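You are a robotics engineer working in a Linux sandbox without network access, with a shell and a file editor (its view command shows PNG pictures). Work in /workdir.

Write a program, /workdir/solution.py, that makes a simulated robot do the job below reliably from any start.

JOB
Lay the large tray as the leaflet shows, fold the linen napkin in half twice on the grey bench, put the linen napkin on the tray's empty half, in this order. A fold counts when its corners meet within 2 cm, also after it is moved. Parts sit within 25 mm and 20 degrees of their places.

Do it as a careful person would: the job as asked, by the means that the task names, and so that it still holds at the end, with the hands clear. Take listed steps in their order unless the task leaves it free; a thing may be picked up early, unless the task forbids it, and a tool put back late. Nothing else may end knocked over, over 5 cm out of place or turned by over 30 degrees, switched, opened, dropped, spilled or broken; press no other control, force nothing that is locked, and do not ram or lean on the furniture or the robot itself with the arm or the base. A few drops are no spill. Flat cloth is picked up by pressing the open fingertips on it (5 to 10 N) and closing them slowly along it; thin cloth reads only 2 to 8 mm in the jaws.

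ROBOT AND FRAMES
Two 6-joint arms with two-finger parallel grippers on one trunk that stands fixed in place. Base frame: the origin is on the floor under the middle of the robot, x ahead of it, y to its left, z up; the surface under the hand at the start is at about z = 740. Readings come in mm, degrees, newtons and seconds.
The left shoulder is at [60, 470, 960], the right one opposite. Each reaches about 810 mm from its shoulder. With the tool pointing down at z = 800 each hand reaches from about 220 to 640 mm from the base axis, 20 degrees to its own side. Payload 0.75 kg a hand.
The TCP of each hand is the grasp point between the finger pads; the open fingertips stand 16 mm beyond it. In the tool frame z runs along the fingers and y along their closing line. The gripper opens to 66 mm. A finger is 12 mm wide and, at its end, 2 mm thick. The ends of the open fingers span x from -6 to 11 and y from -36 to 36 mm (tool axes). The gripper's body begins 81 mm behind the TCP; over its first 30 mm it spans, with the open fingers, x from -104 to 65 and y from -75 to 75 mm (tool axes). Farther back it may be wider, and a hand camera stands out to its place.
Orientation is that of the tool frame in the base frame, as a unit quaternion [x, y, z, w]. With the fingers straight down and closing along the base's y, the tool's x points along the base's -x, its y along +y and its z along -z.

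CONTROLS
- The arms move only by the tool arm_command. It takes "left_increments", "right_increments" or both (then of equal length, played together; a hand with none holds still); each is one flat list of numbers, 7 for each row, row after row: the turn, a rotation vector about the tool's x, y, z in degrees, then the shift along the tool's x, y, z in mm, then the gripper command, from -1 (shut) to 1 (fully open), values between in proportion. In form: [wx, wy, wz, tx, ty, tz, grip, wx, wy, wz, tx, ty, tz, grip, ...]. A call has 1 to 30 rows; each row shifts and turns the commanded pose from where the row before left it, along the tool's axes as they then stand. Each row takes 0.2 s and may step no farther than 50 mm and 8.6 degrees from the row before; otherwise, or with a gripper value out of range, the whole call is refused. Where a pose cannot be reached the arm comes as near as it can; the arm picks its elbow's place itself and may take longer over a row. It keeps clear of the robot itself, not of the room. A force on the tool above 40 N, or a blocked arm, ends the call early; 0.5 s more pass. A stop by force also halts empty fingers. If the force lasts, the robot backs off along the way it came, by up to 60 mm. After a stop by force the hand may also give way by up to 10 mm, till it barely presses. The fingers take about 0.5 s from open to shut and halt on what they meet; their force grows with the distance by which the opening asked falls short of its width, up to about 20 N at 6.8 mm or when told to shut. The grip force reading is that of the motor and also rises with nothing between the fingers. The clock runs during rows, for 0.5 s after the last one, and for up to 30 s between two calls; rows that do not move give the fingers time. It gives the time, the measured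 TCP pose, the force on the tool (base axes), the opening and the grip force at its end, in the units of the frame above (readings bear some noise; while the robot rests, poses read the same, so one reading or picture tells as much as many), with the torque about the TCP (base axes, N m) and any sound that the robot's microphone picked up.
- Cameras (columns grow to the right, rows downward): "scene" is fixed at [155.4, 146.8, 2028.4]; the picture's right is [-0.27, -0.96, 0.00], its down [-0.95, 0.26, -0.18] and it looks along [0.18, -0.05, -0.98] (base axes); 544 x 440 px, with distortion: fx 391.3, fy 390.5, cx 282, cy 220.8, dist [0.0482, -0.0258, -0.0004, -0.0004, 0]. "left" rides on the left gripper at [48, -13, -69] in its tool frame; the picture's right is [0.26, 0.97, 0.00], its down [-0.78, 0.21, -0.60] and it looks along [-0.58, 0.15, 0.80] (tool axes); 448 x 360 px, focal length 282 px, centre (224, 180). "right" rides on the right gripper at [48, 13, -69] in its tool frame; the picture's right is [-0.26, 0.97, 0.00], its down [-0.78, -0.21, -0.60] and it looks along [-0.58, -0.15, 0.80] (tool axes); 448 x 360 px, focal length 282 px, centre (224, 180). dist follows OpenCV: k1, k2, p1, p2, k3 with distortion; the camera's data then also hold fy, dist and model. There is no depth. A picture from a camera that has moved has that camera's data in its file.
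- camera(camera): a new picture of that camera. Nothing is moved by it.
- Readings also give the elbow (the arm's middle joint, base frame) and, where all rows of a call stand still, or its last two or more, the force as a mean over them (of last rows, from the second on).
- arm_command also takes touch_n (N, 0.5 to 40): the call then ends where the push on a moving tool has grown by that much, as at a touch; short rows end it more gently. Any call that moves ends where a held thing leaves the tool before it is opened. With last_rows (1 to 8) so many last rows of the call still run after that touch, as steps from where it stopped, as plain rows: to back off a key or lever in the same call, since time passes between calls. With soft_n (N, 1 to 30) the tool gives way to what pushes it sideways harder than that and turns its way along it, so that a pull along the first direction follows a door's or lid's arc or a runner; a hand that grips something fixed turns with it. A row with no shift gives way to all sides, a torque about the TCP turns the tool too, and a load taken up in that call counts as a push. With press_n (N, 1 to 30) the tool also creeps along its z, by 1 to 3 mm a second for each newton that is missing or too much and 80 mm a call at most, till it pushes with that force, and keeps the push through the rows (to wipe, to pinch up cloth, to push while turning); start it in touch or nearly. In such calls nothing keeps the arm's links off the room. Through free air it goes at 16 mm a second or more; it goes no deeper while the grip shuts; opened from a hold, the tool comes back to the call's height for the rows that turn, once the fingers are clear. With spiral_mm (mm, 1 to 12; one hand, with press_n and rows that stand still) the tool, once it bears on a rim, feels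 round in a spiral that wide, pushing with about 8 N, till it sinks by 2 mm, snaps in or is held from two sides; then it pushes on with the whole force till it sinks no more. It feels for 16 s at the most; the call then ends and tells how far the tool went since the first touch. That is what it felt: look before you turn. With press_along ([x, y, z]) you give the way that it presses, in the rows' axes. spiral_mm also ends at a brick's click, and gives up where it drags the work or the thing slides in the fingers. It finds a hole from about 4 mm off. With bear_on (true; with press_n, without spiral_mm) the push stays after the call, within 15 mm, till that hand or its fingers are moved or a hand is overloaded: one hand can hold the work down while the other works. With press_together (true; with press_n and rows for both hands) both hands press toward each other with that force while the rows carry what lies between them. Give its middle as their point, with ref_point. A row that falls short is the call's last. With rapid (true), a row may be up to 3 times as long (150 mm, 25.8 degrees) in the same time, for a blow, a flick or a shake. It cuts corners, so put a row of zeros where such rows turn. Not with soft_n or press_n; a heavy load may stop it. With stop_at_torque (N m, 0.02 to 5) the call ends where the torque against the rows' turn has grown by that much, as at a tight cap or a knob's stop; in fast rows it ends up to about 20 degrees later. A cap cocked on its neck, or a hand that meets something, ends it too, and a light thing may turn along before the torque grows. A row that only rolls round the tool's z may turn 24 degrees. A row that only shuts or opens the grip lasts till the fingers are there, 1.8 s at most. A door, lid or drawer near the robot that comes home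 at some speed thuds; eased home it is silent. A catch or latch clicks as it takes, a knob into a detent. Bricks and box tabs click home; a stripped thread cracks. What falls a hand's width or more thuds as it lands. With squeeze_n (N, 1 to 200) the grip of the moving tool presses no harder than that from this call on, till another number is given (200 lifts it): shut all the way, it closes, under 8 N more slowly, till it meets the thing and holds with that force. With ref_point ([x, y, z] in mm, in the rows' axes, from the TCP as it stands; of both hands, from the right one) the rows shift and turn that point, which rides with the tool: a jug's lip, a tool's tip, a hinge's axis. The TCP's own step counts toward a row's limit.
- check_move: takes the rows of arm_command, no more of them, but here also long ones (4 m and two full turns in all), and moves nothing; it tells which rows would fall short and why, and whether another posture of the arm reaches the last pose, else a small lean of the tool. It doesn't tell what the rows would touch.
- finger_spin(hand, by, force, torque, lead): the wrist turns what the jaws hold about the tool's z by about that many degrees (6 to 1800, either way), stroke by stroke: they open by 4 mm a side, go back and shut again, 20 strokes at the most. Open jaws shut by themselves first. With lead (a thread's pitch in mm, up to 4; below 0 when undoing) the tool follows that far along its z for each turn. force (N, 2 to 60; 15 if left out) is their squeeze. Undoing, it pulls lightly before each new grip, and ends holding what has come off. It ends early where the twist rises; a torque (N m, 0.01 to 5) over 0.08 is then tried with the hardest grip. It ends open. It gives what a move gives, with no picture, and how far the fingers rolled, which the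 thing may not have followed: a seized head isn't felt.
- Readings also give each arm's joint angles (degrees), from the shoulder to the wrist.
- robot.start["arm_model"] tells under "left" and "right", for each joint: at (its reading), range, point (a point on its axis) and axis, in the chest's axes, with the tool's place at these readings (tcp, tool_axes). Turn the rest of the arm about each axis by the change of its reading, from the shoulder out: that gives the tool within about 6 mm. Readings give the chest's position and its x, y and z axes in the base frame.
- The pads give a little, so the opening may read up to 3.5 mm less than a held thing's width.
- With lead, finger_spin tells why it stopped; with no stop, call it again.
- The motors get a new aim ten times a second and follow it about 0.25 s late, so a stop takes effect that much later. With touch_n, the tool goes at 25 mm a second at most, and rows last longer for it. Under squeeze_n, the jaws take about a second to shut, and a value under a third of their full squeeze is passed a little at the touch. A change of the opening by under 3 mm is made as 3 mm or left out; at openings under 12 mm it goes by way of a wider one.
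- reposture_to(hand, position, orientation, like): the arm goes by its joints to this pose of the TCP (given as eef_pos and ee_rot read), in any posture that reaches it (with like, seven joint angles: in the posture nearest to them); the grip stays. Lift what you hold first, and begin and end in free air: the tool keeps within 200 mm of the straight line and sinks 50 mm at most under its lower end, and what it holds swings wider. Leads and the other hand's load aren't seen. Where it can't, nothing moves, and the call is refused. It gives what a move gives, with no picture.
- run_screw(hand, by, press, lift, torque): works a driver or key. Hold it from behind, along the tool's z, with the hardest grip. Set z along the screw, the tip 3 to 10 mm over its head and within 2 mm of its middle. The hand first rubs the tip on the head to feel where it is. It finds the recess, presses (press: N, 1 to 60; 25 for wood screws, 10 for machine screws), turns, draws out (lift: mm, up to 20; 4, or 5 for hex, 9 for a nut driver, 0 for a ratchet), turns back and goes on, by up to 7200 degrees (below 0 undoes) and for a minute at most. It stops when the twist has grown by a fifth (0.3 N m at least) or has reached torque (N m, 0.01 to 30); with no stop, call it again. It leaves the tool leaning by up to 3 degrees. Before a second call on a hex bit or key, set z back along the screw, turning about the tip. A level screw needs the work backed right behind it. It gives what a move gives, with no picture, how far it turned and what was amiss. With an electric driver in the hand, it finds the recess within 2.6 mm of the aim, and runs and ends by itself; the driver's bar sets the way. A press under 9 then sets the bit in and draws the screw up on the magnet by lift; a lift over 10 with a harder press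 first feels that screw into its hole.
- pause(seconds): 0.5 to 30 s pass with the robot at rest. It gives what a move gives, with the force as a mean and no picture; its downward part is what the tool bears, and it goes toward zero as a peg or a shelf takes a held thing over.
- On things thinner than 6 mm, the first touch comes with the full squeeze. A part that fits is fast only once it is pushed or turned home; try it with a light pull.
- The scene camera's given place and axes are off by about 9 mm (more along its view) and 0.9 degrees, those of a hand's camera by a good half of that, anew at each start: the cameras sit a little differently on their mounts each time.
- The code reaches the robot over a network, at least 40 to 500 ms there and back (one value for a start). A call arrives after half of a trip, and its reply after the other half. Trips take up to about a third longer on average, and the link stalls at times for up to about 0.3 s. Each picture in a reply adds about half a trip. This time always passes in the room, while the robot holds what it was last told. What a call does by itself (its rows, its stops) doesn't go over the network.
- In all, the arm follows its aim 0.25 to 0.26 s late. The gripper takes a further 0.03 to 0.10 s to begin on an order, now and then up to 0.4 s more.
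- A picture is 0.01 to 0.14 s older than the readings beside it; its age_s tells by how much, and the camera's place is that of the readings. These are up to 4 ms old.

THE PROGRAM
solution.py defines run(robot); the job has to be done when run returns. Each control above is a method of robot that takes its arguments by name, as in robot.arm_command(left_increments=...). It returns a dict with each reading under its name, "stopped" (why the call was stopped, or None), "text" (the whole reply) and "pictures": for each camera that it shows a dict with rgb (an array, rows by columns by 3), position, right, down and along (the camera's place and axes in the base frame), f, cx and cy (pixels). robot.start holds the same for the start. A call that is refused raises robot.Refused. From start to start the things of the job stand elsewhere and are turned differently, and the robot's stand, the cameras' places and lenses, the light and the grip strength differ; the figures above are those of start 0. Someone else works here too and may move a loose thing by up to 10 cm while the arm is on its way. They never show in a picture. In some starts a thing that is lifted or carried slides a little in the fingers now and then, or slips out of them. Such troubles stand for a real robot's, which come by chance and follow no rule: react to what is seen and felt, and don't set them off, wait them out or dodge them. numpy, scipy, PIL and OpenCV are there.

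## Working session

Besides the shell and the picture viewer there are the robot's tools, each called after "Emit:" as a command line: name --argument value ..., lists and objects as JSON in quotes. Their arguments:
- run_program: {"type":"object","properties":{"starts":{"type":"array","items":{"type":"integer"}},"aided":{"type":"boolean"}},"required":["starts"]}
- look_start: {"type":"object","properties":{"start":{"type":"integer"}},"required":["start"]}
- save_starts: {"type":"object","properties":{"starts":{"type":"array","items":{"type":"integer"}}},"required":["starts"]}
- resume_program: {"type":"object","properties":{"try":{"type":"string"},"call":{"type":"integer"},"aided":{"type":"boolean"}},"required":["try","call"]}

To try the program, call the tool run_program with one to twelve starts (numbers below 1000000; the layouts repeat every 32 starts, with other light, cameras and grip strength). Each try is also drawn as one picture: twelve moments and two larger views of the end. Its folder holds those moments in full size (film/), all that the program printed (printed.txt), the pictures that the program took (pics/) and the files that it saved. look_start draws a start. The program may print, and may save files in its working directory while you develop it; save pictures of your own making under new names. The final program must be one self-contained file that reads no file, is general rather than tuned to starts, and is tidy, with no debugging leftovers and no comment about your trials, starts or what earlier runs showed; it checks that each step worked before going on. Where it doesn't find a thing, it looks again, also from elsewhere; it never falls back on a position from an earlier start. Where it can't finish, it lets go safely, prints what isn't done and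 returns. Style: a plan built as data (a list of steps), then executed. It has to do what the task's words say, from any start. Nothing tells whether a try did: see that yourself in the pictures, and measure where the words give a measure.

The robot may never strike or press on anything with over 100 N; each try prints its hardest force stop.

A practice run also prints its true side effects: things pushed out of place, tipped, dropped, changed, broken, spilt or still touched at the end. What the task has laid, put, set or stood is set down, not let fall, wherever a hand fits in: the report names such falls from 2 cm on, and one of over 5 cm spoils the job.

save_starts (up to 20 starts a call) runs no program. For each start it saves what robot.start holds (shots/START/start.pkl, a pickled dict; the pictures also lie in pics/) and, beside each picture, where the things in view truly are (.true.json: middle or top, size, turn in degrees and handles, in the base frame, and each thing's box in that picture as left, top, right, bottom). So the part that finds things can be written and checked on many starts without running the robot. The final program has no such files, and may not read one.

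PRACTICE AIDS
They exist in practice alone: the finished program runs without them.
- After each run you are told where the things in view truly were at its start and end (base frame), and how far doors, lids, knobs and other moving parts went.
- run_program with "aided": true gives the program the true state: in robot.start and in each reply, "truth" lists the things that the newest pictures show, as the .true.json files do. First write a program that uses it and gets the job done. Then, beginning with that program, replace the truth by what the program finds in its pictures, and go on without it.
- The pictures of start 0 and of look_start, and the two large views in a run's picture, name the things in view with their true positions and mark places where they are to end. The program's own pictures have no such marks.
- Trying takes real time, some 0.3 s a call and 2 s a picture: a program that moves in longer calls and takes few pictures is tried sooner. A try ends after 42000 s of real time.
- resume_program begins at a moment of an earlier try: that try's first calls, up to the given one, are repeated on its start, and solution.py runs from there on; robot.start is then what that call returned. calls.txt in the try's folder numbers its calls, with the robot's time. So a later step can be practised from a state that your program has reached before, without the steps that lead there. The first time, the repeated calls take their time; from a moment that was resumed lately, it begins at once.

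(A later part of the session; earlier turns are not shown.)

```bash
cd /workdir && cat src/f_cloth.py
```

```text
# Handling cloth

def tip_pose(point, axes):
    """The tool pose that puts the fingertips' lowest corners on cloth lying at the point."""
    corner = np.clip(axes[..., 2, :1] * -60, -6, 6)
    return point - axes[..., 0] * corner - axes[..., 2] * (TIP + 1.5), axes


def tip_of(pose):
    return pose[0] - tip_pose(np.zeros(3), pose[1])[0]


def leaning(direction, degrees):
    """The turn that moves a hand's body toward the direction."""
    return spin(np.cross(Z, direction), degrees)


def press(rig, poses, force):
    """Presses the fingertips on at the poses, tilted just as these say."""
    for push in (1.0, force):
        for arm in poses:
            arm.push = push
        rig.follow({arm: [pose] for arm, pose in poses.items()}, step=3, touching=True)
    for _ in range(3):
        tilts = {arm: np.degrees(axes[2, 1] - arm.pose[1][2, 1]) for arm, (_, axes) in poses.items()}
        note("tilts", np.array(list(tilts.values())).round(2).tolist())  # dev
        if max(map(abs, tilts.values())) < 0.25:
            break
        rows = {}
        for arm, tilt in tilts.items():
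            position, axes = arm.aim
            back = -tilt - 0.1 * np.sign(tilt) if abs(tilt) > 0.15 else 0
            turned = leaning(unit(at_height(axes[:, 1], 0)), back) @ axes
            rows[arm] = [(position + (axes - turned)[:, 2] * TIP, turned, arm.grip)] * 2
        rig.send(rows)


def close_slowly(rig, poses, opening, drift):
    """Shuts the pressed fingers; the hands drift by this vector for each millimetre that they close."""
    widths, rows = (opening, *np.arange(opening - 4, 12, -4), 0, 0, 0), {}
    for arm, (position, axes) in poses.items():
        pressed, first, *aims = arm.aims_along([(position + drift * (opening - width), axes) for width in widths])
        rows[arm] = [(pressed[0] + aim[0] - first[0], pressed[1] @ first[1].T @ aim[1], width / 33 - 1)
                     for aim, width in zip(aims, widths[1:])]
    return rig.send(rows)


def hold_above(rig, poses, height, step):
    for arm in poses:
        arm.push = 0.0
    return rig.follow({arm: [(p + Z * height, axes)] for arm, (p, axes) in poses.items()}, step=step)


def descend(rig, poses, opening):
    for arm in poses:
        arm.grip = opening / 33 - 1
    for height, step in ((30, 20), (12, 8), (5, 5)):
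        hold_above(rig, poses, height, step)
    note("above", *[(tip_of(arm.pose) - tip_of(pose)) for arm, pose in poses.items()])  # dev


def holds_cloth(arm):
    return 0.7 < arm.width < 10


def pinch(rig, poses, opening, force, drift=np.zeros(3)):
    """Presses the open fingertips on the cloth and closes them slowly along it; tells whether all hands hold it."""
    descend(rig, poses, opening)
    for _ in range(3):
        press(rig, poses, force)
        before = {arm: arm.pose for arm in poses}  # dev
        if not close_slowly(rig, poses, opening, drift):
            break
        closed = opening - min(arm.width for arm in poses)
        poses, opening = {arm: (p + drift * closed, axes) for arm, (p, axes) in poses.items()}, opening - closed
        for arm in poses:
            arm.grip = opening / 33 - 1
    note_pinch(rig, poses, before); snap(rig, "pinch", *[arm.name for arm in poses]); cloth(rig, "pinch")  # dev
    for arm in poses:
        arm.push = 0.0
    return all(map(holds_cloth, poses))


def release(rig, poses):
    """Puts pinched cloth back where it was taken up, and lets go of it."""
    if any(arm.grip < -0.9 for arm in poses):
        hold_above(rig, poses, 5, 12)
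        rig.jaws(poses, 16)
        hold_above(rig, poses, 50, 10)


def hover(table, poses):
    """Takes the hands to where their cameras look down on their poses on the napkin."""
    rig, napkin = table.rig, table.napkin
    table.park(*[arm for arm in rig.arms if arm not in poses])
    for arm in sorted(poses, key=lambda arm: gap(arm.pose[0], napkin.centre)):
        position, axes = poses[arm]
        backward = unit(at_height(axes[:, 0], 0))
        shifts = np.linspace(1, 0, 8)[:, None] * np.clip(100 - (position - napkin.centre) @ backward, 0, 70)
        spots, arm.grip = position + Z * 130 + backward * shifts, 1.0
        rig.travel({arm: (spots[np.minimum(arm.slack(spots, axes), 2).argmax()], axes)}, table.blocks(), rest=3)


def take_aim(table, poses, sure):
    """The poses on the napkin, corrected by what each hand sees from above them; None if the napkin has moved."""
    hover(table, poses)
    corrected = {}
    for arm, (position, axes) in poses.items():
        TAG[0] = "hover napkin"  # dev
        tip = tip_of((position, axes))
        seen = table.napkin.as_seen(table.rig.look(arm), tip)
        if seen is None and not sure:
            return None
        corrected[arm] = position if seen is None else position + seen - tip, axes
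    return corrected


class Fold:
    """A fold that both hands make: they pinch up its line near both ends, let the halves hang and lay them down."""

    def __init__(self, half, insets, nearer, opening, bias, low, taut, thickness, lays):
        """The hands pinch at most half from the line's middle, and the insets from the napkin's left and right edge.

        Each aims a little nearer to the robot, since pressed fingertips slide ahead and hanging cloth shifts.
        The bias keeps the upper half a little shorter, so that the edges under it stay in sight.
        Jaws that read less than the thickness have missed a layer.
        The lays are the ranges of x, y and heading at which the line may end, and of how far it trails till there."""
        self.half = self.widest = half
        self.insets, self.nearer, self.opening, self.bias = insets, nearer, opening, bias
        self.low, self.taut, self.thickness, self.lays = low, taut, thickness, np.transpose(combos(*lays))
        self.ridge = opening / 2  # the cloth between the fingers
        self.drop = NAPKIN_SIDE / 2 - self.ridge - 5  # the cloth that hangs under them
        self.trail = NAPKIN_SIDE / 4 - self.ridge  # from them back to the middle of the laid napkin

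    @property
    def pitches(self):
        """The pitches toward each other at which the hands do not meet."""
        pitches = np.arange(-8.0, 49, 4)
        return pitches[hull(*tip_pose(np.zeros(3), tool(0, pitches)))[..., 0].max(-1) < self.half - 6]

    def pose(self, arm, middle, angle, pitch, lean=0.0, half=None):
        """A hand's pose at its end of the line, which runs from the right hand toward angle."""
        axes = spin(polar(angle), lean) @ tool(angle + 90 + 90 * arm.side, pitch)
        return tip_pose(middle + polar(angle) * (half or self.half) * arm.side, axes)

    def eases(self, arm, middles, angles, leans, blocks):
        """The ease of each line (first axis) with each pitch (second) and lean (third)."""
        pose = self.pose(arm, middles[:, None, None], angles[:, None, None], self.pitches[:, None], leans)
        return ease(arm, *pose, blocks, self.opening / 2)

    def prospect(self, table, middles, creases):
        """How easily both hands would pinch napkins with these middles whose creases lie toward these headings."""
        eases = [self.eases(arm, middles, creases + 180, vec(0), table.blocks()) for arm in table.rig.arms]
        return np.minimum(*(each.max((1, 2)) for each in eases))

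    def plan(self, table, following):
        """Sets the line, where to lay the fold down with an eye on the following step, and each hand's tilts."""
        rig, corners, blocks = table.rig, table.napkin.corners, table.blocks()
        self.angle = heading(corners[0] - corners[1] + corners[3] - corners[2]) + 90
        left, right = (table.napkin.waist - corners[:2].mean(0)) @ polar(self.angle) + vec(-1, 1) * self.insets
        self.half = np.clip((left - right) / 2, 28, self.widest)
        self.middle = at_height(corners[:2].mean(0), BENCH_Z) + polar(self.angle) * (left - self.half)
        ends, aheads, runs = at_height(self.lays[:, :3], BENCH_Z), polar(self.lays[:, 2]), self.lays[:, 3:]
        area = np.stack([ends + aheads * forward + np.cross(Z, aheads) * side * (self.half + 16)
                         for forward in np.linspace(15 - runs, self.ridge + 10, 5)
                         for side in np.linspace(-1, 1, 7)], 1)
        inside = np.minimum(area[..., 0] - table.front, PLATFORM.beside(area) - 50)
        free = np.min([inside, *[block.beside(area) for block in blocks]], axis=(0, 2)) > 8
        if not free.any():
            raise Trouble("there is no room to lay the napkin down")
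        ends, aheads, runs = ends[free], aheads[free], runs[free]
        angles, tops = wrap(heading(aheads), 180) + 90, ends - aheads * runs + Z * (self.drop + 14)
        leans = np.arange(-30.0, 31, 10)
        signed = leans * np.sign(aheads[:, :1])
        worst = np.minimum(following.prospect(table, ends - aheads * self.trail, heading(aheads)), ENOUGH)
        score, choices, index = runs[:, 0] / 12, {}, np.arange(len(ends))
        for arm in rig.arms:
            high, *lows = (self.eases(arm, middles, angles, signed[:, None], blocks) * 1.8
                           for middles in (tops, ends + Z * 5, ends + aheads * (self.ridge + 10) + Z * 5))
            first = self.eases(arm, self.middle[None], vec(self.angle), vec(0), blocks)
            each = np.minimum(np.minimum(first, high.max(-1, keepdims=True)), np.minimum(np.minimum(*lows), ENOUGH))
            liking = np.minimum(leans, 21) / 10 - np.abs(self.pitches[:, None] - 14) / 30
            pitch, lean = np.unravel_index((each + liking).reshape(len(ends), -1).argmax(1), liking.shape)
            start = (np.minimum(high[index, pitch], ENOUGH) + leans / 10).argmax(1)
            choices[arm] = np.c_[self.pitches[pitch], signed[index, start], signed[index, lean]]
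            worst, score = np.minimum(worst, each[index, pitch, lean]), score + liking[pitch, lean] + leans[start] / 15
        best = np.argmax(worst + 3 * np.minimum(worst, 4) + score)
        note("plan fold", self.middle, self.angle, "to", ends[best], angles[best], *[choices[arm][best] for arm in rig.arms], "ease", worst[best], "run", runs[best, 0], "half", self.half)  # dev
        if worst[best] < -3:
            raise Trouble("the hands cannot fold the napkin from where it lies")
        self.top, self.end, self.end_angle, self.ahead = tops[best], ends[best], angles[best], aheads[best]
        self.hands = {arm: choices[arm][best] for arm in rig.arms}
        middle = self.middle - spin(Z, self.angle - self.end_angle) @ self.ahead * self.bias
        return {arm: self.pose(arm, middle - X * nearer, self.angle, self.hands[arm][0])
                for arm, nearer in zip(rig.arms, self.nearer)}

    def take(self, rig, poses):
        """Pinches the line and lifts it a little; a hand that comes up with too little pinches again, less widely."""
        again = poses
        for share, thickness in ((1, self.thickness), (0.65, 0), (0.8, 0)):
            if share < 1:
                hold_above(rig, poses, 4, 8)
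                rig.jaws(again, self.opening * share)
            if pinch(rig, again, self.opening * share, 11):
                hold_above(rig, poses, 3, 2)
                note("REL eased", *[a.width for a in rig.arms])  # dev
                hold_above(rig, poses, 25, 6)
                note("REL raised", *[a.width for a in rig.arms]); PROBE(self, rig)  # dev
            again = {arm: pose for arm, pose in poses.items() if not holds_cloth(arm) or arm.width < thickness}
            if not again:
                return True
        return False

    def within_reach(self, arm, middle, angle, stage, half):
        """A hand's pose at a stage from 0 (pinch) over 1 (top) to 2 (end), leaning as planned or as it can."""
        (pitch, high, low), changes = self.hands[arm], np.arange(-20.0, 21, 4)
        lean = np.interp(stage, (0, 1, 2), (0, high, low))
        positions, axes = self.pose(arm, middle, angle, pitch, lean + changes, half)
        best = np.argmax(np.minimum(arm.slack(positions, axes), 3) - np.abs(changes) / 10)
        if changes[best]: note("lean changed", arm.name, stage, changes[best], arm.slack(positions, axes)[[5, best]])  # dev
        return positions[best], axes[best]

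    def run_through(self, rig, napkin):
        """With the line pinched, lifts it till the halves hang, trails them down on the bench and lets go."""
        tips = [tip_of(arm.pose) for arm in rig.arms]
        middle, half = at_height(np.mean(tips, axis=0), BENCH_Z), gap(*tips) / 2 + self.taut
        angle, up = self.angle + wrap(heading(tips[0] - tips[1]) - self.angle), at_height(middle, self.top[2])
        top, end, ahead, last = self.top, self.end, self.ahead, self.end_angle

        def go(keys, half=half, **options):
            paths = {arm: [self.within_reach(arm, *key, half) for key in keys] for arm in rig.arms}
            return rig.follow(paths, **options)
        lift = [(up + (top - up) * t, angle + (last - angle) * t, t) for t in np.linspace(0, 1, 7)]
        if go(lift, step=18, swing=5, rest=2) and all(map(holds_cloth, rig.arms)):
            go(lift[-1:], step=18, swing=5, rest=2)
        note("REL up", *[a.width for a in rig.arms], rig.reply["stopped"])  # dev
        if not all(map(holds_cloth, rig.arms)):
            return False
        snap(rig, "hang", "left", "right")  # dev
        glide = gap(top, end) - self.drop + 30
        down = [(top + ahead * min(glide - 5, 90) - Z * 32, last, 1.2), (top + ahead * glide - Z * 35, last, 1.3),
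                (top + ahead * (glide + 37) - Z * 66, last, 1.6), (end - ahead * 8 + Z * (self.low + 5), last, 2),
                (end + Z * self.low, last, 2)]
        if go(down, step=14):
            go(down[-2:], step=14)
        note("REL laid", *[a.width for a in rig.arms], rig.reply["stopped"]); snap(rig, "laid", "right"); cloth(rig, "laid")  # dev
        rig.jaws(rig.arms, 14)
        go([(end + ahead * (self.ridge + 10) + Z * z, last, 2) for z in (self.low, 40)], step=10, rest=0)
        go([(end + ahead * (self.ridge + 10) + Z * 100, last, 2)], max(half, 100), step=20, rest=0)
        napkin.folds += 1
        napkin.centre, napkin.yaw = end - ahead * self.trail, heading(ahead) + 90 * (2 - napkin.folds)
        return True


class Drag:
    """One hand draws the folded napkin along by its closed corner, so that the layers stay together.

    One fingertip pins all layers down while the other one ploughs the crease up against it."""

    opening, depth, aside = 44, 34, 22

    @staticmethod
    def poses(points, yaws, sides, pitches, leans):
        return tip_pose(points, leaning(polar(yaws), leans) @ tool(yaws + sides, pitches))

    @staticmethod
    def hand(table):
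        return min(table.rig.arms, key=lambda arm: gap(arm.shoulder, table.tray.centre))

    def prospect(self, table, middles, creases):
        """How easily napkins with these middles and headings would be taken, even if letting go turns them a little."""
        grips, yaws = middles + spin(Z, creases) @ vec(62, self.aside - 54, 0), creases + 10
        sides, pitches = combos((-90, 90), range(-8, 41, 8))
        poses = self.poses(grips[:, None], yaws[:, None], sides, pitches, 3)
        return ease(self.hand(table), *poses, table.blocks(), 30).max(1) + 4

    @staticmethod
    def track(napkin, grip, goal, arrival):
        """Points for the fingertips that leave the napkin's middle at the goal, and how far it has turned at each."""
        lead, first = gap(grip, napkin.centre), heading(grip - napkin.centre)
        t = np.linspace(0, 1, 49)[:, None]
        shares = (1 - t) ** 3, 3 * t * (1 - t) ** 2, 3 * t * t * (1 - t), t ** 3
        goal = goal + polar(arrival + 95) * 7
        end, span = goal + polar(arrival) * lead, gap(goal, napkin.centre)
        for _ in range(3):
            marks = grip, grip + polar(first) * span * 0.15, end - polar(arrival) * span * 0.6, end
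            points = sum(mark * share for mark, share in zip(marks, shares))
            middles = [napkin.centre]
            for point in points[1:]:
                middles.append(point + polar(heading(middles[-1] - point)) * lead)
            end = end + at_height(goal - middles[-1], 0)
        turns = np.unwrap(heading(points - middles), period=360) - first
        gone = np.r_[0, np.cumsum(gap(points[1:], points[:-1]))]
        points[:, 2] = np.minimum(grip[2] + gone * 0.8, goal[2] + np.minimum(6 + (gone[-1] - gone) * 0.6, 32))
        return points[::4], turns[::4]

    def plan(self, table, goal):
        """Chooses the track and the hand's tilts along it; to reach far, the hand twists against the crease."""
        arm, napkin, corners, blocks = self.hand(table), table.napkin, table.napkin.corners, table.blocks()
        crease = unit(corners[0] - corners[3])
        grip = corners[3] + crease * self.aside + np.cross(Z, crease) * self.depth
        grip[2] = table.level(napkin, napkin.centre) + 2
        sides, first, last, lean, twist = combos((-90, 90), *[range(-32, 41, 8)] * 2, (10, 20, 30), (0, -14, -28))
        outward, options = polar(heading(crease) - 90 + twist), []
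        for askew in (0, -20, 20):
            points, turns = self.track(napkin, grip, goal, table.tray.yaw - 50 + askew)
            t = np.linspace(0, 1, len(points))[:, None]
            pitches = first + (last - first) * t
            leans = 2.5 + (7.5 + twist) * np.minimum(5 * t, 1) + (lean - 10 - twist) * t
            yaws = heading(outward) + turns[:, None] - twist * t
            poses = self.poses(points[:, None] - crease * twist[:, None] / 3, yaws, sides, pitches, leans)
            start = poses[0][0] + outward * self.opening / 2, poses[1][0]
            smooth = np.abs(np.diff(arm.joints(*poses), axis=0)).max((0, 2)) < 90
            eases = np.where(smooth, np.minimum(ease(arm, *poses, blocks, 30).min(0), ease(arm, *start, blocks)), -99)
            liking = lean / 15 + twist / 7 - np.abs(pitches - 8).mean(0) / 30 - np.abs(last - first) / 25
            merits = np.minimum(eases, 6) + 2 * np.minimum(eases, 2) + liking - abs(askew) / 5
            best = merits.argmax()
            path = list(zip(poses[0][:, best], poses[1][:, best]))
            options.append((merits[best], eases[best], outward[best], path, yaws[-1, best]))
            note("option", askew, eases[best], sides[best], first[best], last[best], lean[best], twist[best], yaws[-1, best])  # dev
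        _, easiest, self.outward, self.path, self.yaw = max(options, key=lambda option: option[0])
        note("option taken", easiest, self.yaw, heading(self.outward) - heading(crease) + 90)  # dev
        if easiest < -1:
            raise Trouble("no hand can draw the napkin onto the tray")
        self.arm, self.goal = arm, goal
        return {arm: (self.path[0][0] + self.outward * self.opening / 2, self.path[0][1])}

    def take(self, rig, poses):
        return pinch(rig, poses, self.opening, 5, -self.outward * 0.55)

    def run_through(self, rig, napkin):
        arm, (position, axes) = self.arm, self.path[-1]
        stopped = rig.follow({arm: self.path[1:]}, step=16)
        note("REL drawn", arm.width, stopped); snap(rig, "drawn", arm.name); cloth(rig, "drawn")  # dev
        held = holds_cloth(arm) and not stopped
        position, axes = (position, axes) if held else arm.pose
        rig.jaws([arm], 14)
        rig.follow({arm: [(position + polar(self.yaw) * 24 + Z * z, axes) for z in (2, 80)]}, step=10)
        if held:
            napkin.centre, napkin.yaw = self.goal, self.yaw
        else:
            napkin.centre = position - polar(napkin.yaw - 55) * 50
        return held


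def corner_hold(table, arms, point, across, pitch=16, offset=np.zeros(3)):
    """A hand and its pose with the fingertips astride the point along the heading across, or that offset from it."""
    askew, sides, pitches = combos(range(-45, 46, 15), (-90, 90), range(-24, 41, 4))
    positions, axes = tip_pose(point, tool(across + askew + sides, pitches))
    positions = positions + axes @ offset
    eases = np.array([np.minimum(ease(arm, positions, axes, table.blocks(), 40), ENOUGH) for arm in arms])
    merits = eases + 3 * np.minimum(eases, 3) - np.abs(pitches - pitch) / 8 - np.abs(askew) / 4
    hand, best = np.unravel_index(merits.argmax(), merits.shape)
    note("plan corner", arms[hand].name, across, askew[best], sides[best], pitches[best], eases[hand, best])  # dev
    if eases[hand, best] < 0:
        raise Trouble("no hand reaches the napkin's corner")
    return arms[hand], (positions[best], axes[best])


def slide_together(table, arm, tips):
    """Presses one fingertip on each of two tips of cloth, a little way inward, and slides them toward each other."""
    rig, opening = table.rig, min(gap(*tips) + 8, 60)
    _, pose = corner_hold(table, [arm], tips.mean(0) + polar(table.napkin.yaw - 45) * 6.5, heading(tips[1] - tips[0]))
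    table.send(arm, (pose[0] + Z * 60, pose[1]), opening)
    descend(rig, {arm: pose}, opening)
    press(rig, {arm: pose}, 7)
    snap(rig, "slide", arm.name); before = {arm: arm.pose}  # dev
    rig.jaws([arm], *np.linspace(opening, 13.5, int(opening / 4) - 2)[1:])
    note_pinch(rig, {arm: pose}, before); snap(rig, "slid", arm.name)  # dev
    hold_above(rig, {arm: pose}, 40, 8)
    table.napkin.slides += 1
```

```bash
cd /workdir && cat src/g_plan.py src/d_table.py
```

```text
# The steps and the plan

def take_napkin(table, action, aim):
    """Pinches the napkin where the action's plan says, looking again and trying again where that is needed."""
    rig, napkin, doubted = table.rig, table.napkin, None
    for _ in range(6):
        poses = take_aim(table, action.plan(table, aim), doubted is not None and gap(doubted, napkin.centre) < 12)
        doubted = None if poses else napkin.centre
        if poses:
            if action.take(rig, poses) and action.run_through(rig, napkin):
                return table.locate(napkin)
            release(rig, poses)
        table.locate(napkin)
    raise Trouble("the napkin cannot be picked up")


def fold(table, action, following):
    table.locate(table.napkin)
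    take_napkin(table, action, following)


def even_out(table):
    """Looks closely whether the four corners meet, and slides them together for as long as they do not."""
    rig, napkin, spread = table.rig, table.napkin, np.inf
    for attempt, height in enumerate((130, 140, 150, 140, 130)):
        corner, across = napkin.corners[1], napkin.yaw + 45
        arm = corner_hold(table, rig.arms, corner, across)[0]
        table.send(*corner_hold(table, [arm], corner, across, 0, vec(40, 0, -height)))
        TAG[0] = "tips"  # dev
        tips = napkin.tips(rig.look(arm))
        note("RESULT tips", None if tips is None else gap(*tips), "true", true_spread(rig))  # dev
        if tips is None:
            table.locate(napkin)
            continue
        spread = gap(*tips)
        if attempt == 4 or spread < min(15 + 3 * napkin.slides, 20):
            break
        slide_together(table, arm, tips)
    if spread > 22:
        print("The napkin's corners are not seen to meet.")


def put_napkin(table, action, right, back):
    table.locate(table.tray)
    table.locate(table.napkin)
    goal = table.tray.spot(right, back)
    take_napkin(table, action, goal)
    note("RESULT carry", table.napkin.centre - goal, table.napkin.yaw)  # dev
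    if gap(table.napkin.centre, goal) > 50:
        raise Trouble("the napkin lies off the middle of the tray's empty half")


def confirm(table, *parts):
    amiss = first_amiss(table, parts, 9)
    if amiss:
        raise Trouble(f"the {amiss[0].name} has left its place")


def saucer_place(table):
    return table.tray.spot(88, 39), 0


def cup_place(table):
    """The cup stands in the saucer's well with its handle toward the robot."""
    return table.saucer.centre + Z * 4, table.tray.yaw + 180


def sachet_place(table):
    """The sachet goes a little farther forward where the saucer would leave no room for a finger."""
    spot, backward = table.tray.spot(86, -79), polar(table.tray.yaw)
    return spot - backward * np.clip(117 - (table.saucer.centre - spot) @ backward, 0, 10), table.tray.yaw + 90


def make_plan(table):
    """The job as a list of steps: what each does in words, its function and what that is given."""
    saucer, cup, sachet = (table.saucer, saucer_place), (table.cup, cup_place), (table.sachet, sachet_place)
    first = Fold(half=124, insets=(16, 16), nearer=(2.5, 0.5), opening=57, bias=1.8, low=7, taut=1, thickness=0,
                 lays=(range(360, 461, 20), range(-120, 161, 20), range(-115, -64, 10), (145, 165, 185)))
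    second = Fold(half=46, insets=(21, 12), nearer=(1.5, 0.5), opening=60, bias=0.5, low=13, taut=0, thickness=1.85,
                  lays=(range(380, 531, 15), range(-60, 161, 20), (-15, 0, 15), (178, 205, 230)))
    drag = Drag()
    return [
        ("calibrate the arms and the cameras", calibrate),
        ("find the things on the bench", survey),
        ("set the saucer on the tray", lay, saucer),
        ("set the cup on the saucer", lay, saucer, cup),
        ("lay the sugar sachet in front of the saucer", lay, saucer, cup, sachet),
        ("fold the napkin in half", fold, first, second),
        ("fold the napkin in half again", fold, second, drag),
        ("make the napkin's corners meet", even_out),
        ("put the napkin on the tray's empty half", put_napkin, drag, -95, 2),
        ("make the napkin's corners meet on the tray", even_out),
        ("see that the tray is still laid", confirm, saucer, cup, sachet),
    ]


def let_go_safely(table):
    """Sets down whatever a hand still holds and takes both hands clear."""
    rig = table.rig
    for arm in rig.arms:
        arm.push = 0.0
        position, axes = arm.pose
        if arm.grip < -0.9 and arm.width > 0.7:
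            lower(rig, arm, (at_height(position, BENCH_Z + 25), axes), 8)
            rig.jaws([arm], arm.width + 12, squeeze_n=200)
        if position[2] < BENCH_Z + 120:
            rig.move(arm, at_height(arm.pose[0], BENCH_Z + 140), step=15)
    table.park(*rig.arms)


@dev  # dev
def run(robot):
    table = Table(Rig(robot))
    begin(table)  # dev
    plan = make_plan(table)
    for index, (name, step, *details) in enumerate(plan):
        try:
            step(table, *details)
            done(table, name)  # dev
        except Exception as reason:
            if not isinstance(reason, Trouble): note(traceback.format_exc())  # dev
            print(f"Could not {name}: {reason}.")
            print("Not done:", "; ".join(entry[0] for entry in plan[index:]) + ".")
            note("TROUBLE", name, reason)  # dev
            break
    let_go_safely(table)
    snap(table.rig, "final", "scene")  # dev


# Finding things

def park_pose(arm):
    return vec(200, arm.shoulder[1], 1060), tool(0)


def viewpoint(arm, target, blocks, distance, swing, pitch):
    """A pose from which the hand's camera has the target in the open part of its picture."""
    toward = heading(target - arm.shoulder)
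    turned, lean, farther = combos((0, -20, 20, -40, 40), range(-25, 60, 5), (0, 50, 100))
    axes = spin(np.cross(Z, polar(toward)), -lean) @ tool(toward + swing + turned, pitch)
    sight = axes @ unit(arm.mount[1] @ vec(0, -0.15, 1))
    position = target - sight * (distance + farther[:, None]) - axes @ arm.mount[0]
    room = np.minimum(position[:, 2] - BENCH_Z - 60, gap(position, arm.shoulder) - 130)
    eases = np.minimum(ease(arm, position, axes, blocks) - 3, room / 4)
    best = np.argmax(np.minimum(eases, ENOUGH) - np.abs(turned) / 20 - np.abs(lean) / 10 - farther / 25)
    return position[best], axes[best]


class Table:
    """What is known about the bench and the things on it, and the ways of looking at them."""

    MIDDLE, REACH = vec(540, -80, BENCH_Z), (310, 660)

    def __init__(self, rig):
        self.rig = rig
        self.tray, self.leaflet, self.napkin = Tray(), Leaflet(), Napkin()
        self.saucer, self.cup, self.holder = Saucer(), Cup(), Holder()
        self.sachet = Sachet(self.holder)
        self.solids = self.leaflet, self.tray, self.saucer, self.cup, self.sachet, self.holder
        self.front = None

    def blocks(self, but=None):
        known = [thing for thing in self.solids if thing is not but and thing.centre is not None]
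        return [block for thing in known for block in thing.blocks()]

    def level(self, thing, point):
        """The height of what the thing would stand on at this point."""
        tray, saucer = self.tray, self.saucer
        on_tray = thing is not tray and tray.centre is not None and tray.blocks()[0].beside(point) < 0
        on_saucer = thing is self.cup and saucer.centre is not None and gap(point, saucer.centre) < 45
        return BENCH_Z + tray.floor * on_tray + saucer.well * on_saucer

    def free_spots(self, thing):
        """Spots between the arms that have room for the thing, the handiest first."""
        spots = grid((430, 0), (140, 240), 20.0, BENCH_Z)
        radius = thing.size[0] / 2 + 25 * (thing is self.cup)
        gaps = [block.beside(spots) for block in self.blocks(thing)]
        room = np.min([spots[:, 0] - self.front, *gaps], axis=0) - radius
        reach = np.max([gap(spots, arm.shoulder) for arm in self.rig.arms], axis=0)
        off_cloth = np.minimum(self.napkin.blocks()[0].beside(spots), radius)
        chosen = [spot for spot in [self.tray.spot(-85, 0)] if gap(spot, self.rig.left.shoulder) < 700]
        for index in np.argsort(np.abs(reach - 600) / 3 - np.minimum(room, 60) - np.maximum(off_cloth, 0) / 2):
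            if room[index] > 8 and all(gap(spots[index], spot) > 70 for spot in chosen):
                chosen.append(spots[index])
        return chosen[:8]

    def park(self, *arms):
        away = {arm: park_pose(arm) for arm in arms if np.linalg.norm(arm.pose[0] - park_pose(arm)[0]) > 30}
        if away:
            self.rig.travel(away, self.blocks(), rest=2)

    def send(self, arm, pose, opening=66):
        """Takes one hand to a pose in free air, with the other one out of its way."""
        self.park(self.rig.other(arm))
        arm.grip = opening / 33 - 1
        for _ in range(2):
            stopped = self.rig.travel({arm: pose}, self.blocks(), rest=3)
            if not stopped or "out of reach" in stopped:
                return
            self.rig.move(arm, arm.pose[0] + Z * 40)
        raise Trouble(f"the {arm.name} hand met something on its way")

    def look_at(self, point, distance, swing, pitch):
        """A view of the point from the hand that is to work there."""
        arm = self.rig.right if gap(point, self.rig.right.shoulder) < 700 or point[1] < 0 else self.rig.left
        self.send(arm, viewpoint(arm, point, self.blocks(), distance, swing, pitch))
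        return self.rig.look(arm)

    def overview(self):
        self.park(*self.rig.arms)
        return self.rig.look()

    def see(self, thing, view, around, reach):
        return thing.see(view, around, reach, lambda point: self.level(thing, point))

    def spots(self, thing, view, around, reach):
        """Whether the view shows where the thing is, if not yet all about it."""
        before = thing.centre
        self.see(thing, view, around, reach)
        return thing.centre is not before

    def leads(self, thing, overview=None):
        """Looks all over the bench, in an overview and then from the hands; yields wherever the thing seems to be."""
        if self.spots(thing, overview or self.overview(), self.MIDDLE, self.REACH):
            yield thing.centre
        for x, y in ((420, 0), (420, -330), (640, -330), (640, 0), (640, 330), (420, 330)):
            point = vec(x, y, BENCH_Z)
            if self.spots(thing, self.look_at(point, 480, 0, thing.pitches[0]), point, 280):
                yield thing.centre
        raise Trouble(f"the {thing.name} cannot be made out anywhere")

    def locate(self, thing):
        """Takes a close look at a thing, from other sides too, and searches for it if it has gone; returns the view."""
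        TAG[0] = "locate " + thing.name  # dev
        leads = self.leads(thing)
        while True:
            for swing, pitch in zip((0, 35, -35), thing.pitches):
                view = self.look_at(thing.centre + Z * thing.height / 2, thing.distance, swing, pitch)
                if self.see(thing, view, thing.centre, 130):
                    report(self, thing)  # dev
                    return view
            next(leads)


# Calibration and survey

class Sighting:
    """The napkin's edges in an uncalibrated picture, with the joint angles at which a hand took it."""

    def __init__(self, rig, arm, napkin):
        self.arm, self.angles = arm, arm and arm.angles
        self.view = rig.picture(arm.name if arm else "scene")
        places = grid(napkin.centre, 130, 20, BENCH_Z)
        score, centre, yaw = fit(self.view, napkin.edges(), places, np.arange(0, 90.0, 6), 24, 24)
        self.clear = score > 0.35
        if self.clear:
            points, outs = sides(napkin.outline(centre, napkin.yaw + wrap(yaw - napkin.yaw, 90)), 30)
            self.trace = register(self.view, napkin.brightness(self.view), points, np.cross(Z, outs), 32)[1]
            self.clear = np.sort(self.trace.good.reshape(4, -1).sum(1))[1] > 5 and self.trace.good.sum() > 45
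        note("sighting", score, centre, yaw, self.clear)  # dev

    def differs_from(self, other):
        """Whether the napkin has moved between two sightings from the same place."""
        return self.clear and other.clear and np.median(gap(self.trace.pixels, other.trace.pixels)) > 1.5

    def calibrated(self, errors):
        return self.arm.calibrated(self.view, self.angles, errors) if self.arm else self.view.shifted(errors)


def fingertips(arm):
    """Points in the tool frame on the outline that the open fingertips show the hand's camera, and the way along it."""
    far = vec((-5.9, 33, -2), (-2.0, 33, 16.2), (8.1, 33, 16.2), (13.9, 33, -2))
    near = vec((15.0, -33, -2), (8.1, -33, 16.4), (-2.3, -33, 16.5), (-4.2, -33, -2))
    starts, ends = (np.r_[far[part], near[part]] * vec(1, arm.side, 1) for part in (slice(0, 3), slice(1, 4)))
    t = np.linspace(0.2, 0.8, 6)[:, None, None]
    return (starts + (ends - starts) * t).reshape(-1, 3), np.tile(unit(ends - starts) * arm.side, (6, 1))


def fit_calibration(rig, napkin, sightings):
    """Joint offsets, camera mounts, the scene camera's place and the napkin's; and each sighting's misfit in pixels."""
    spread = np.r_[np.tile([0.7, 0.3, 0.3, 2.5, 1.5, 3, 5, 5, 5, 0.4, 0.4, 0.4], 2), 6, 6, 10, 0.6, 0.6, 0.6]
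    own = {rig.left: slice(0, 12), rig.right: slice(12, 24), None: slice(24, 30)}
    views = {arm: [s.view for s in sightings if s.arm is arm] for arm in rig.arms}
    fingers = {}

    def misfits(x):
        points = sides(napkin.outline(napkin.centre + vec(*x[30:32], 0), napkin.yaw + x[32]), 30)[0]
        return ([s.trace.misfit(s.calibrated(x[own[s.arm]]), points) for s in sightings]
                + [trace.misfit(arm.mounted(views[arm][0], x[own[arm]]), fingertips(arm)[0])
                   for arm, trace in fingers.items()])

    def solve(x):
        return least_squares(lambda x: np.concatenate([*misfits(x), x[:30] / spread]), x, loss="soft_l1").x

    x = solve(np.zeros(33))
    note("napkin only", x, [round(np.sqrt(np.mean(m ** 2)), 2) for m in misfits(x)])  # dev
    for arm in rig.arms:
        brightest = np.max([cv2.GaussianBlur(view.rgb.mean(2), (0, 0), 0.7) for view in views[arm]], axis=0)
        trace = register(arm.mounted(views[arm][0], x[own[arm]]), brightest, *fingertips(arm), 6)[1]
        if trace.good.sum() > 27:
            fingers[arm] = trace
    x = solve(x)
    note("with fingers", x, [round(np.sqrt(np.mean(m ** 2)), 2) for m in misfits(x)], [int(t.good.sum()) for t in fingers.values()])  # dev
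    return x, vec(*[np.sqrt(np.mean(m ** 2)) for m in misfits(x)[:len(sightings)]])


def calibrate(table):
    """Finds the errors of both arms and of all cameras from pictures of the napkin lying still."""
    rig, napkin = table.rig, table.napkin
    for _ in range(3):
        overview = table.overview()
        next(table.leads(napkin, overview))
        table.spots(table.leaflet, overview, table.MIDDLE, table.REACH)
        table.park(*rig.arms)
        TAG[0] = "calibrate"  # dev
        sightings = [Sighting(rig, None, napkin)]
        for arm in rig.arms:
            for swing, pitch in ((0, 28), (60, 0), (0, 0), (-60, 0), (20, -18)):
                table.send(arm, viewpoint(arm, napkin.centre, table.blocks(), 400, swing * arm.side, pitch))
                sightings.append(Sighting(rig, arm, napkin))
        table.park(*rig.arms)
        if Sighting(rig, None, napkin).differs_from(sightings[0]):
            continue
        sightings = [s for s in sightings if s.clear]
        while all(sum(s.arm is arm for s in sightings) > 2 for arm in rig.arms):
            x, misfits = fit_calibration(rig, napkin, sightings)
            if misfits.max() < 0.7:
                rig.left.errors, rig.right.errors, rig.scene_error = x[:12], x[12:24], x[24:30]
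                napkin.centre, napkin.yaw = napkin.centre + vec(*x[30:32], 0), napkin.yaw + x[32]
                return
            del sightings[misfits.argmax()]
    raise Trouble("the pictures of the napkin do not agree")


def front_edge(table):
    """The x of the bench's front edge: the last long step in brightness between the robot and the tray."""
    tray = table.tray
    nearest = tray.centre[0] - tray.size[0] / 2
    TAG[0] = "front"  # dev
    for aside, pitch in ((60, -25), (-40, -15), (140, -35)):
        view = table.look_at(vec(nearest - 30, tray.centre[1] + aside, BENCH_Z), 330, 0, pitch)
        strip = grid((nearest - 68, tray.centre[1] + aside), (55, 150), 2.5, BENCH_Z).reshape(45, -1, 3)
        light = np.log(sample(view.rgb.mean(2), view.project(strip)) + 4)
        steps = np.abs(np.nan_to_num(np.clip(light[3:] - light[:-3], -0.3, 0.3)).mean(1))
        note("front", strip[np.flatnonzero(steps >= 0.7 * steps.max())[-1], 0, 0], steps.max(), (steps * 100).astype(int))  # dev
        if steps.max() > 0.07:
            return strip[np.flatnonzero(steps > 0.7 * steps.max())[-1], 0, 0] - 3
    return nearest - 30


def survey(table):
    """Finds every thing, and the front edge of the bench."""
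    TAG[0] = "survey"  # dev
    overview = table.overview()
    for thing in table.solids[:-1]:
        next(table.leads(thing, overview))
    table.locate(table.leaflet)
    table.locate(table.tray)
    table.front = front_edge(table)
```

```bash
cd /workdir && ./mk.sh && python3 dry.py 18 21; cat fake.py; cat src/f_zdev.py
```

```text
Could not lay the sugar sachet in front of the saucer: no hand can take the sugar sachet from where it is.
Not done: lay the sugar sachet in front of the saucer; fold the napkin in half; fold the napkin in half again; make the napkin's corners meet; put the napkin on the tray's empty half; make the napkin's corners meet on the tray; see that the tray is still laid.
18 t 189 calls 65 cpu 3
     plan saucer left [430.  20. 740.] 3.0 ease 10.79 
     plan saucer right [ 529. -403.  748.] 0 ease 8.17 
     plan cup left [430.  20. 740.] -73.0 ease 18.7 
     plan cup right [ 529. -403.  752.] 180.0 ease 9.52 
     TROUBLE lay the sugar sachet in front of the saucer no hand can take the sugar sachet from where it is
Could not fold the napkin in half: the hands cannot fold the napkin from where it lies.
Not done: fold the napkin in half; fold the napkin in half again; make the napkin's corners meet; put the napkin on the tray's empty half; make the napkin's corners meet on the tray; see that the tray is still laid.
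21 t 219 calls 81 cpu 3
     plan saucer left [430.   0. 740.] -4.0 ease 10.79 
     plan saucer right [ 529. -453.  748.] 0 ease 8.17 
     plan cup left [430.   0. 740.] 80.0 ease 25.4 
     plan cup right [ 529. -453.  752.] 180.0 ease 9.52 
     plan sugar sachet right [ 411. -451.  748.] 270.0 ease 0.78 
     plan fold [497.  -9. 740.] 92.67 to [460.  80. 740.] 5.0 [ -4.  10. -30.] [40. 30. 30.] ease -5.07 run 145.0 half 124.0
     TROUBLE fold the napkin in half the hands cannot fold the napkin from where it lies
"""Offline dry run of solution.py's motion with a kinematic stand-in (pictures and truth stay those of the start)."""
import pickle,sys,numpy as np,json,glob
from scipy.spatial.transform import Rotation as R
import os
def truth(n):
    T={}
    for f in sorted(glob.glob('/workdir/shots/*/**/*.true.json',recursive=True)):
        if int(f.split('/')[3])%32==n%32:
            j=json.load(open(f))
            for t in (j if isinstance(j,list) else j['things']): T.setdefault(t['name'],t)
    return T
class Fake:
    class Refused(Exception): pass
    def __init__(s,n,G):
        s.start=pickle.load(open(f'shots/{n}/start.pkl','rb')); s.start['truth']=list(truth(n).values()); s.G=G; s.t=0; s.calls=0; s.told=set(); s.thick=1.6
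        s.arms={k:G['Arm'](k,s.start) for k in ('left','right')}; s.p={k:a.reading for k,a in s.arms.items()}; s.grip={k:1 for k in s.arms}
    def reply(s):
        r=dict(stopped=None,time_s=s.t,text='')
        for k,a in s.arms.items():
            q=a.joints(*s.p[k]); r.update({k+'_eef_pos':s.p[k][0],k+'_ee_rot':R.from_matrix(s.p[k][1]).as_quat(),k+'_joint angles':np.insert(q,2,0),k+'_width':max(s.thick,(s.grip[k]+1)*33),k+'_contact_force':[0,0,0],k+'_finger_force':10})
        return r
    def arm_command(s,**kw):
        s.calls+=1
        if 'squeeze_n' in kw: s.thick=49 if kw['squeeze_n']<20 else 1.6
        for k,a in s.arms.items():
            rows=np.reshape(kw.get(k+'_increments',[]),(-1,7))
            for r in rows:
                assert np.linalg.norm(r[:3])<=8.6 and np.linalg.norm(r[3:6])<=50,r
                p,m=s.p[k]; q0=a.joints(p,m); s.p[k]=p+m@r[3:6],m@R.from_rotvec(np.radians(r[:3])).as_matrix(); s.grip[k]=r[6]
                sl=a.slack(*s.p[k]); dq=np.abs(a.joints(*s.p[k])-q0).max()
                if (sl<-1 or dq>40) and s.calls not in s.told: s.told.add(s.calls); print('call',s.calls,k,'slack %.1f dq %.0f'%(sl,dq),np.round(s.p[k][0]))
        s.t+=0.5+0.2*max(len(kw.get(k+'_increments',[]))//7 for k in s.arms)
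        return s.reply()
    def camera(s,camera): return dict(pictures={camera:s.start['pictures'][camera]},truth=s.start['truth'])


import pickle, traceback
np.set_printoptions(precision=1, suppress=True, linewidth=220)
LOG = []; NOTES = []; TAG = ['']; VARIANT = {}; A = np.array
def note(*a):
    NOTES.append(' '.join(str(round(float(x), 2)) if isinstance(x, (float, np.floating)) else str(x).replace('np.float64', '') for x in a))
def thing(truth, name):
    return next((t for t in truth or [] if t['name'] == name), None)
def _picture(self, name):
    r = self.robot.camera(camera=name); pic = r['pictures'][name]; self.truth = r.get('truth')
    LOG.append(dict(tag=TAG[0], cam=name, pic=pic, truth=self.truth, t=r.get('time_s'), scene_error=self.scene_error.copy(), arms={a.name: copy.deepcopy(a.__dict__) for a in self.arms}))
    note('pic', len(LOG) - 1, name, TAG[0], r.get('time_s'))
    return View(pic)
Rig.picture = _picture
def snap(rig, tag, *cams):
    TAG[0] = tag
    for c in cams: rig.picture(c)
    TAG[0] = ''
def show(rig, tag, *arms):
    for a in arms:
        note(f"{tag} {a.name[0]} t={rig.reply['time_s']} pos {a.pose[0]} lag {a.aim[0] - a.reading[0]} {turn_of(a.aim[1] @ a.reading[1].T)} F {a.force} w {a.width} g {rig.reply[a.name + '_finger_force']} stop {rig.reply['stopped']}")
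def dev(main):
    def run(robot):
        try: main(robot)
        except Exception: NOTES.append(traceback.format_exc()); print('CRASH', traceback.format_exc()[-300:])
        pickle.dump(LOG, open('log.pkl', 'wb')); pickle.dump(CALLS, open('calls.pkl', 'wb')); open('notes.txt', 'w').write('\n'.join(NOTES) + '\n')
    return run
def cloth(rig, tag=''):
    t = thing(rig.truth, 'linen napkin')
    if t:
        c = np.array(t['own_corners']); note('  napkin', tag, c.astype(int).tolist(), t['top_z'], t['lies_open'], np.array(t['corners'])[:, :2].astype(int).tolist()); return c
NAMES = {'tray': 'large wooden tray', 'saucer': 'green saucer', 'cup': 'green cup', 'napkin': 'linen napkin'}
def true_place(truth, name):
    t = thing(truth, NAMES.get(name, name))
    if not t: return None
    c, yaw = A(t['centre']), t.get('yaw', 0.); standing = name == 'sugar sachet' and 80 < t['tilt'] < 100
    if name == 'cup': c = c - polar(yaw) * 16.5
    elif name not in ('saucer', 'napkin'): yaw += 90
    return at_height(c, 740 if standing or name == 'napkin' else t['foot_top_z'][0]), yaw, standing
def report(table, th):
    p = true_place(table.rig.truth, th.name)
    if p: note('ERR', th.name, th.centre - p[0], round(wrap(th.yaw - p[1], th.symmetry)) if th.name not in ('saucer', 'napkin') else '')
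    if th.name == 'napkin': cloth(table.rig, 'seen')
def note_pinch(rig, poses, before):
    for arm, pose in poses.items():
        across = pose[1][:, 1] * np.sign(pose[1][:, 1] @ (pose[0] - arm.shoulder))
        note("REL pinch", arm.name[0], "level", *[round(np.degrees(p[1][:, 1] @ across * p[1][2, 1]), 1) for p in (before[arm], arm.pose)], "shift", *[round((tip_of(p) - tip_of(pose)) @ across, 1) for p in (before[arm], arm.pose)], "z", round(tip_of(before[arm])[2] - 740, 1), "F", round(arm.force[2]), "w", arm.width, rig.reply["stopped"])
def begin(table):
    k = int(abs(table.rig.robot.start['pictures']['scene']['position'][0] * 10)); vary(k); note('VARIANT', VARIANT)
def vary(k): pass
def PROBE(fold, rig): pass
def done(table, name):
    extra = ''
    if 'napkin' in name and 'calib' not in name:
        t = thing(table.rig.truth, 'linen napkin')
        if t:
            c = A(t['own_corners']); d = np.linalg.norm(c[:, None] - c, axis=2)
            extra = np.sort(d, 1)[:, 1].round().tolist() if table.napkin.folds == 1 else round(d.max())
    note('RESULT', name, table.rig.reply['time_s'], extra)
CALLS = []
_send = Rig.send
def _logged(self, rows, **options):
    before = {a.name: a.aim for a in self.arms}; out = _send(self, rows, **options)
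    CALLS.append(dict(tag=TAG[0], options=options, reply={k: v for k, v in self.reply.items() if k not in ('pictures', 'text', 'truth')}, arms={a.name: copy.deepcopy(a.__dict__) for a in self.arms}, moved=[a.name for a in rows]))
    if out and 'touch_n' not in options: note('STOP', self.reply['time_s'], out, [(a.name, a.pose[0].round().tolist(), a.force.round().tolist()) for a in rows])
    return out
Rig.send = _logged
def true_spread(rig):
    t = thing(getattr(rig, 'truth', None), 'linen napkin')
    return t and round(pdist(A(t['own_corners'])).max())
```

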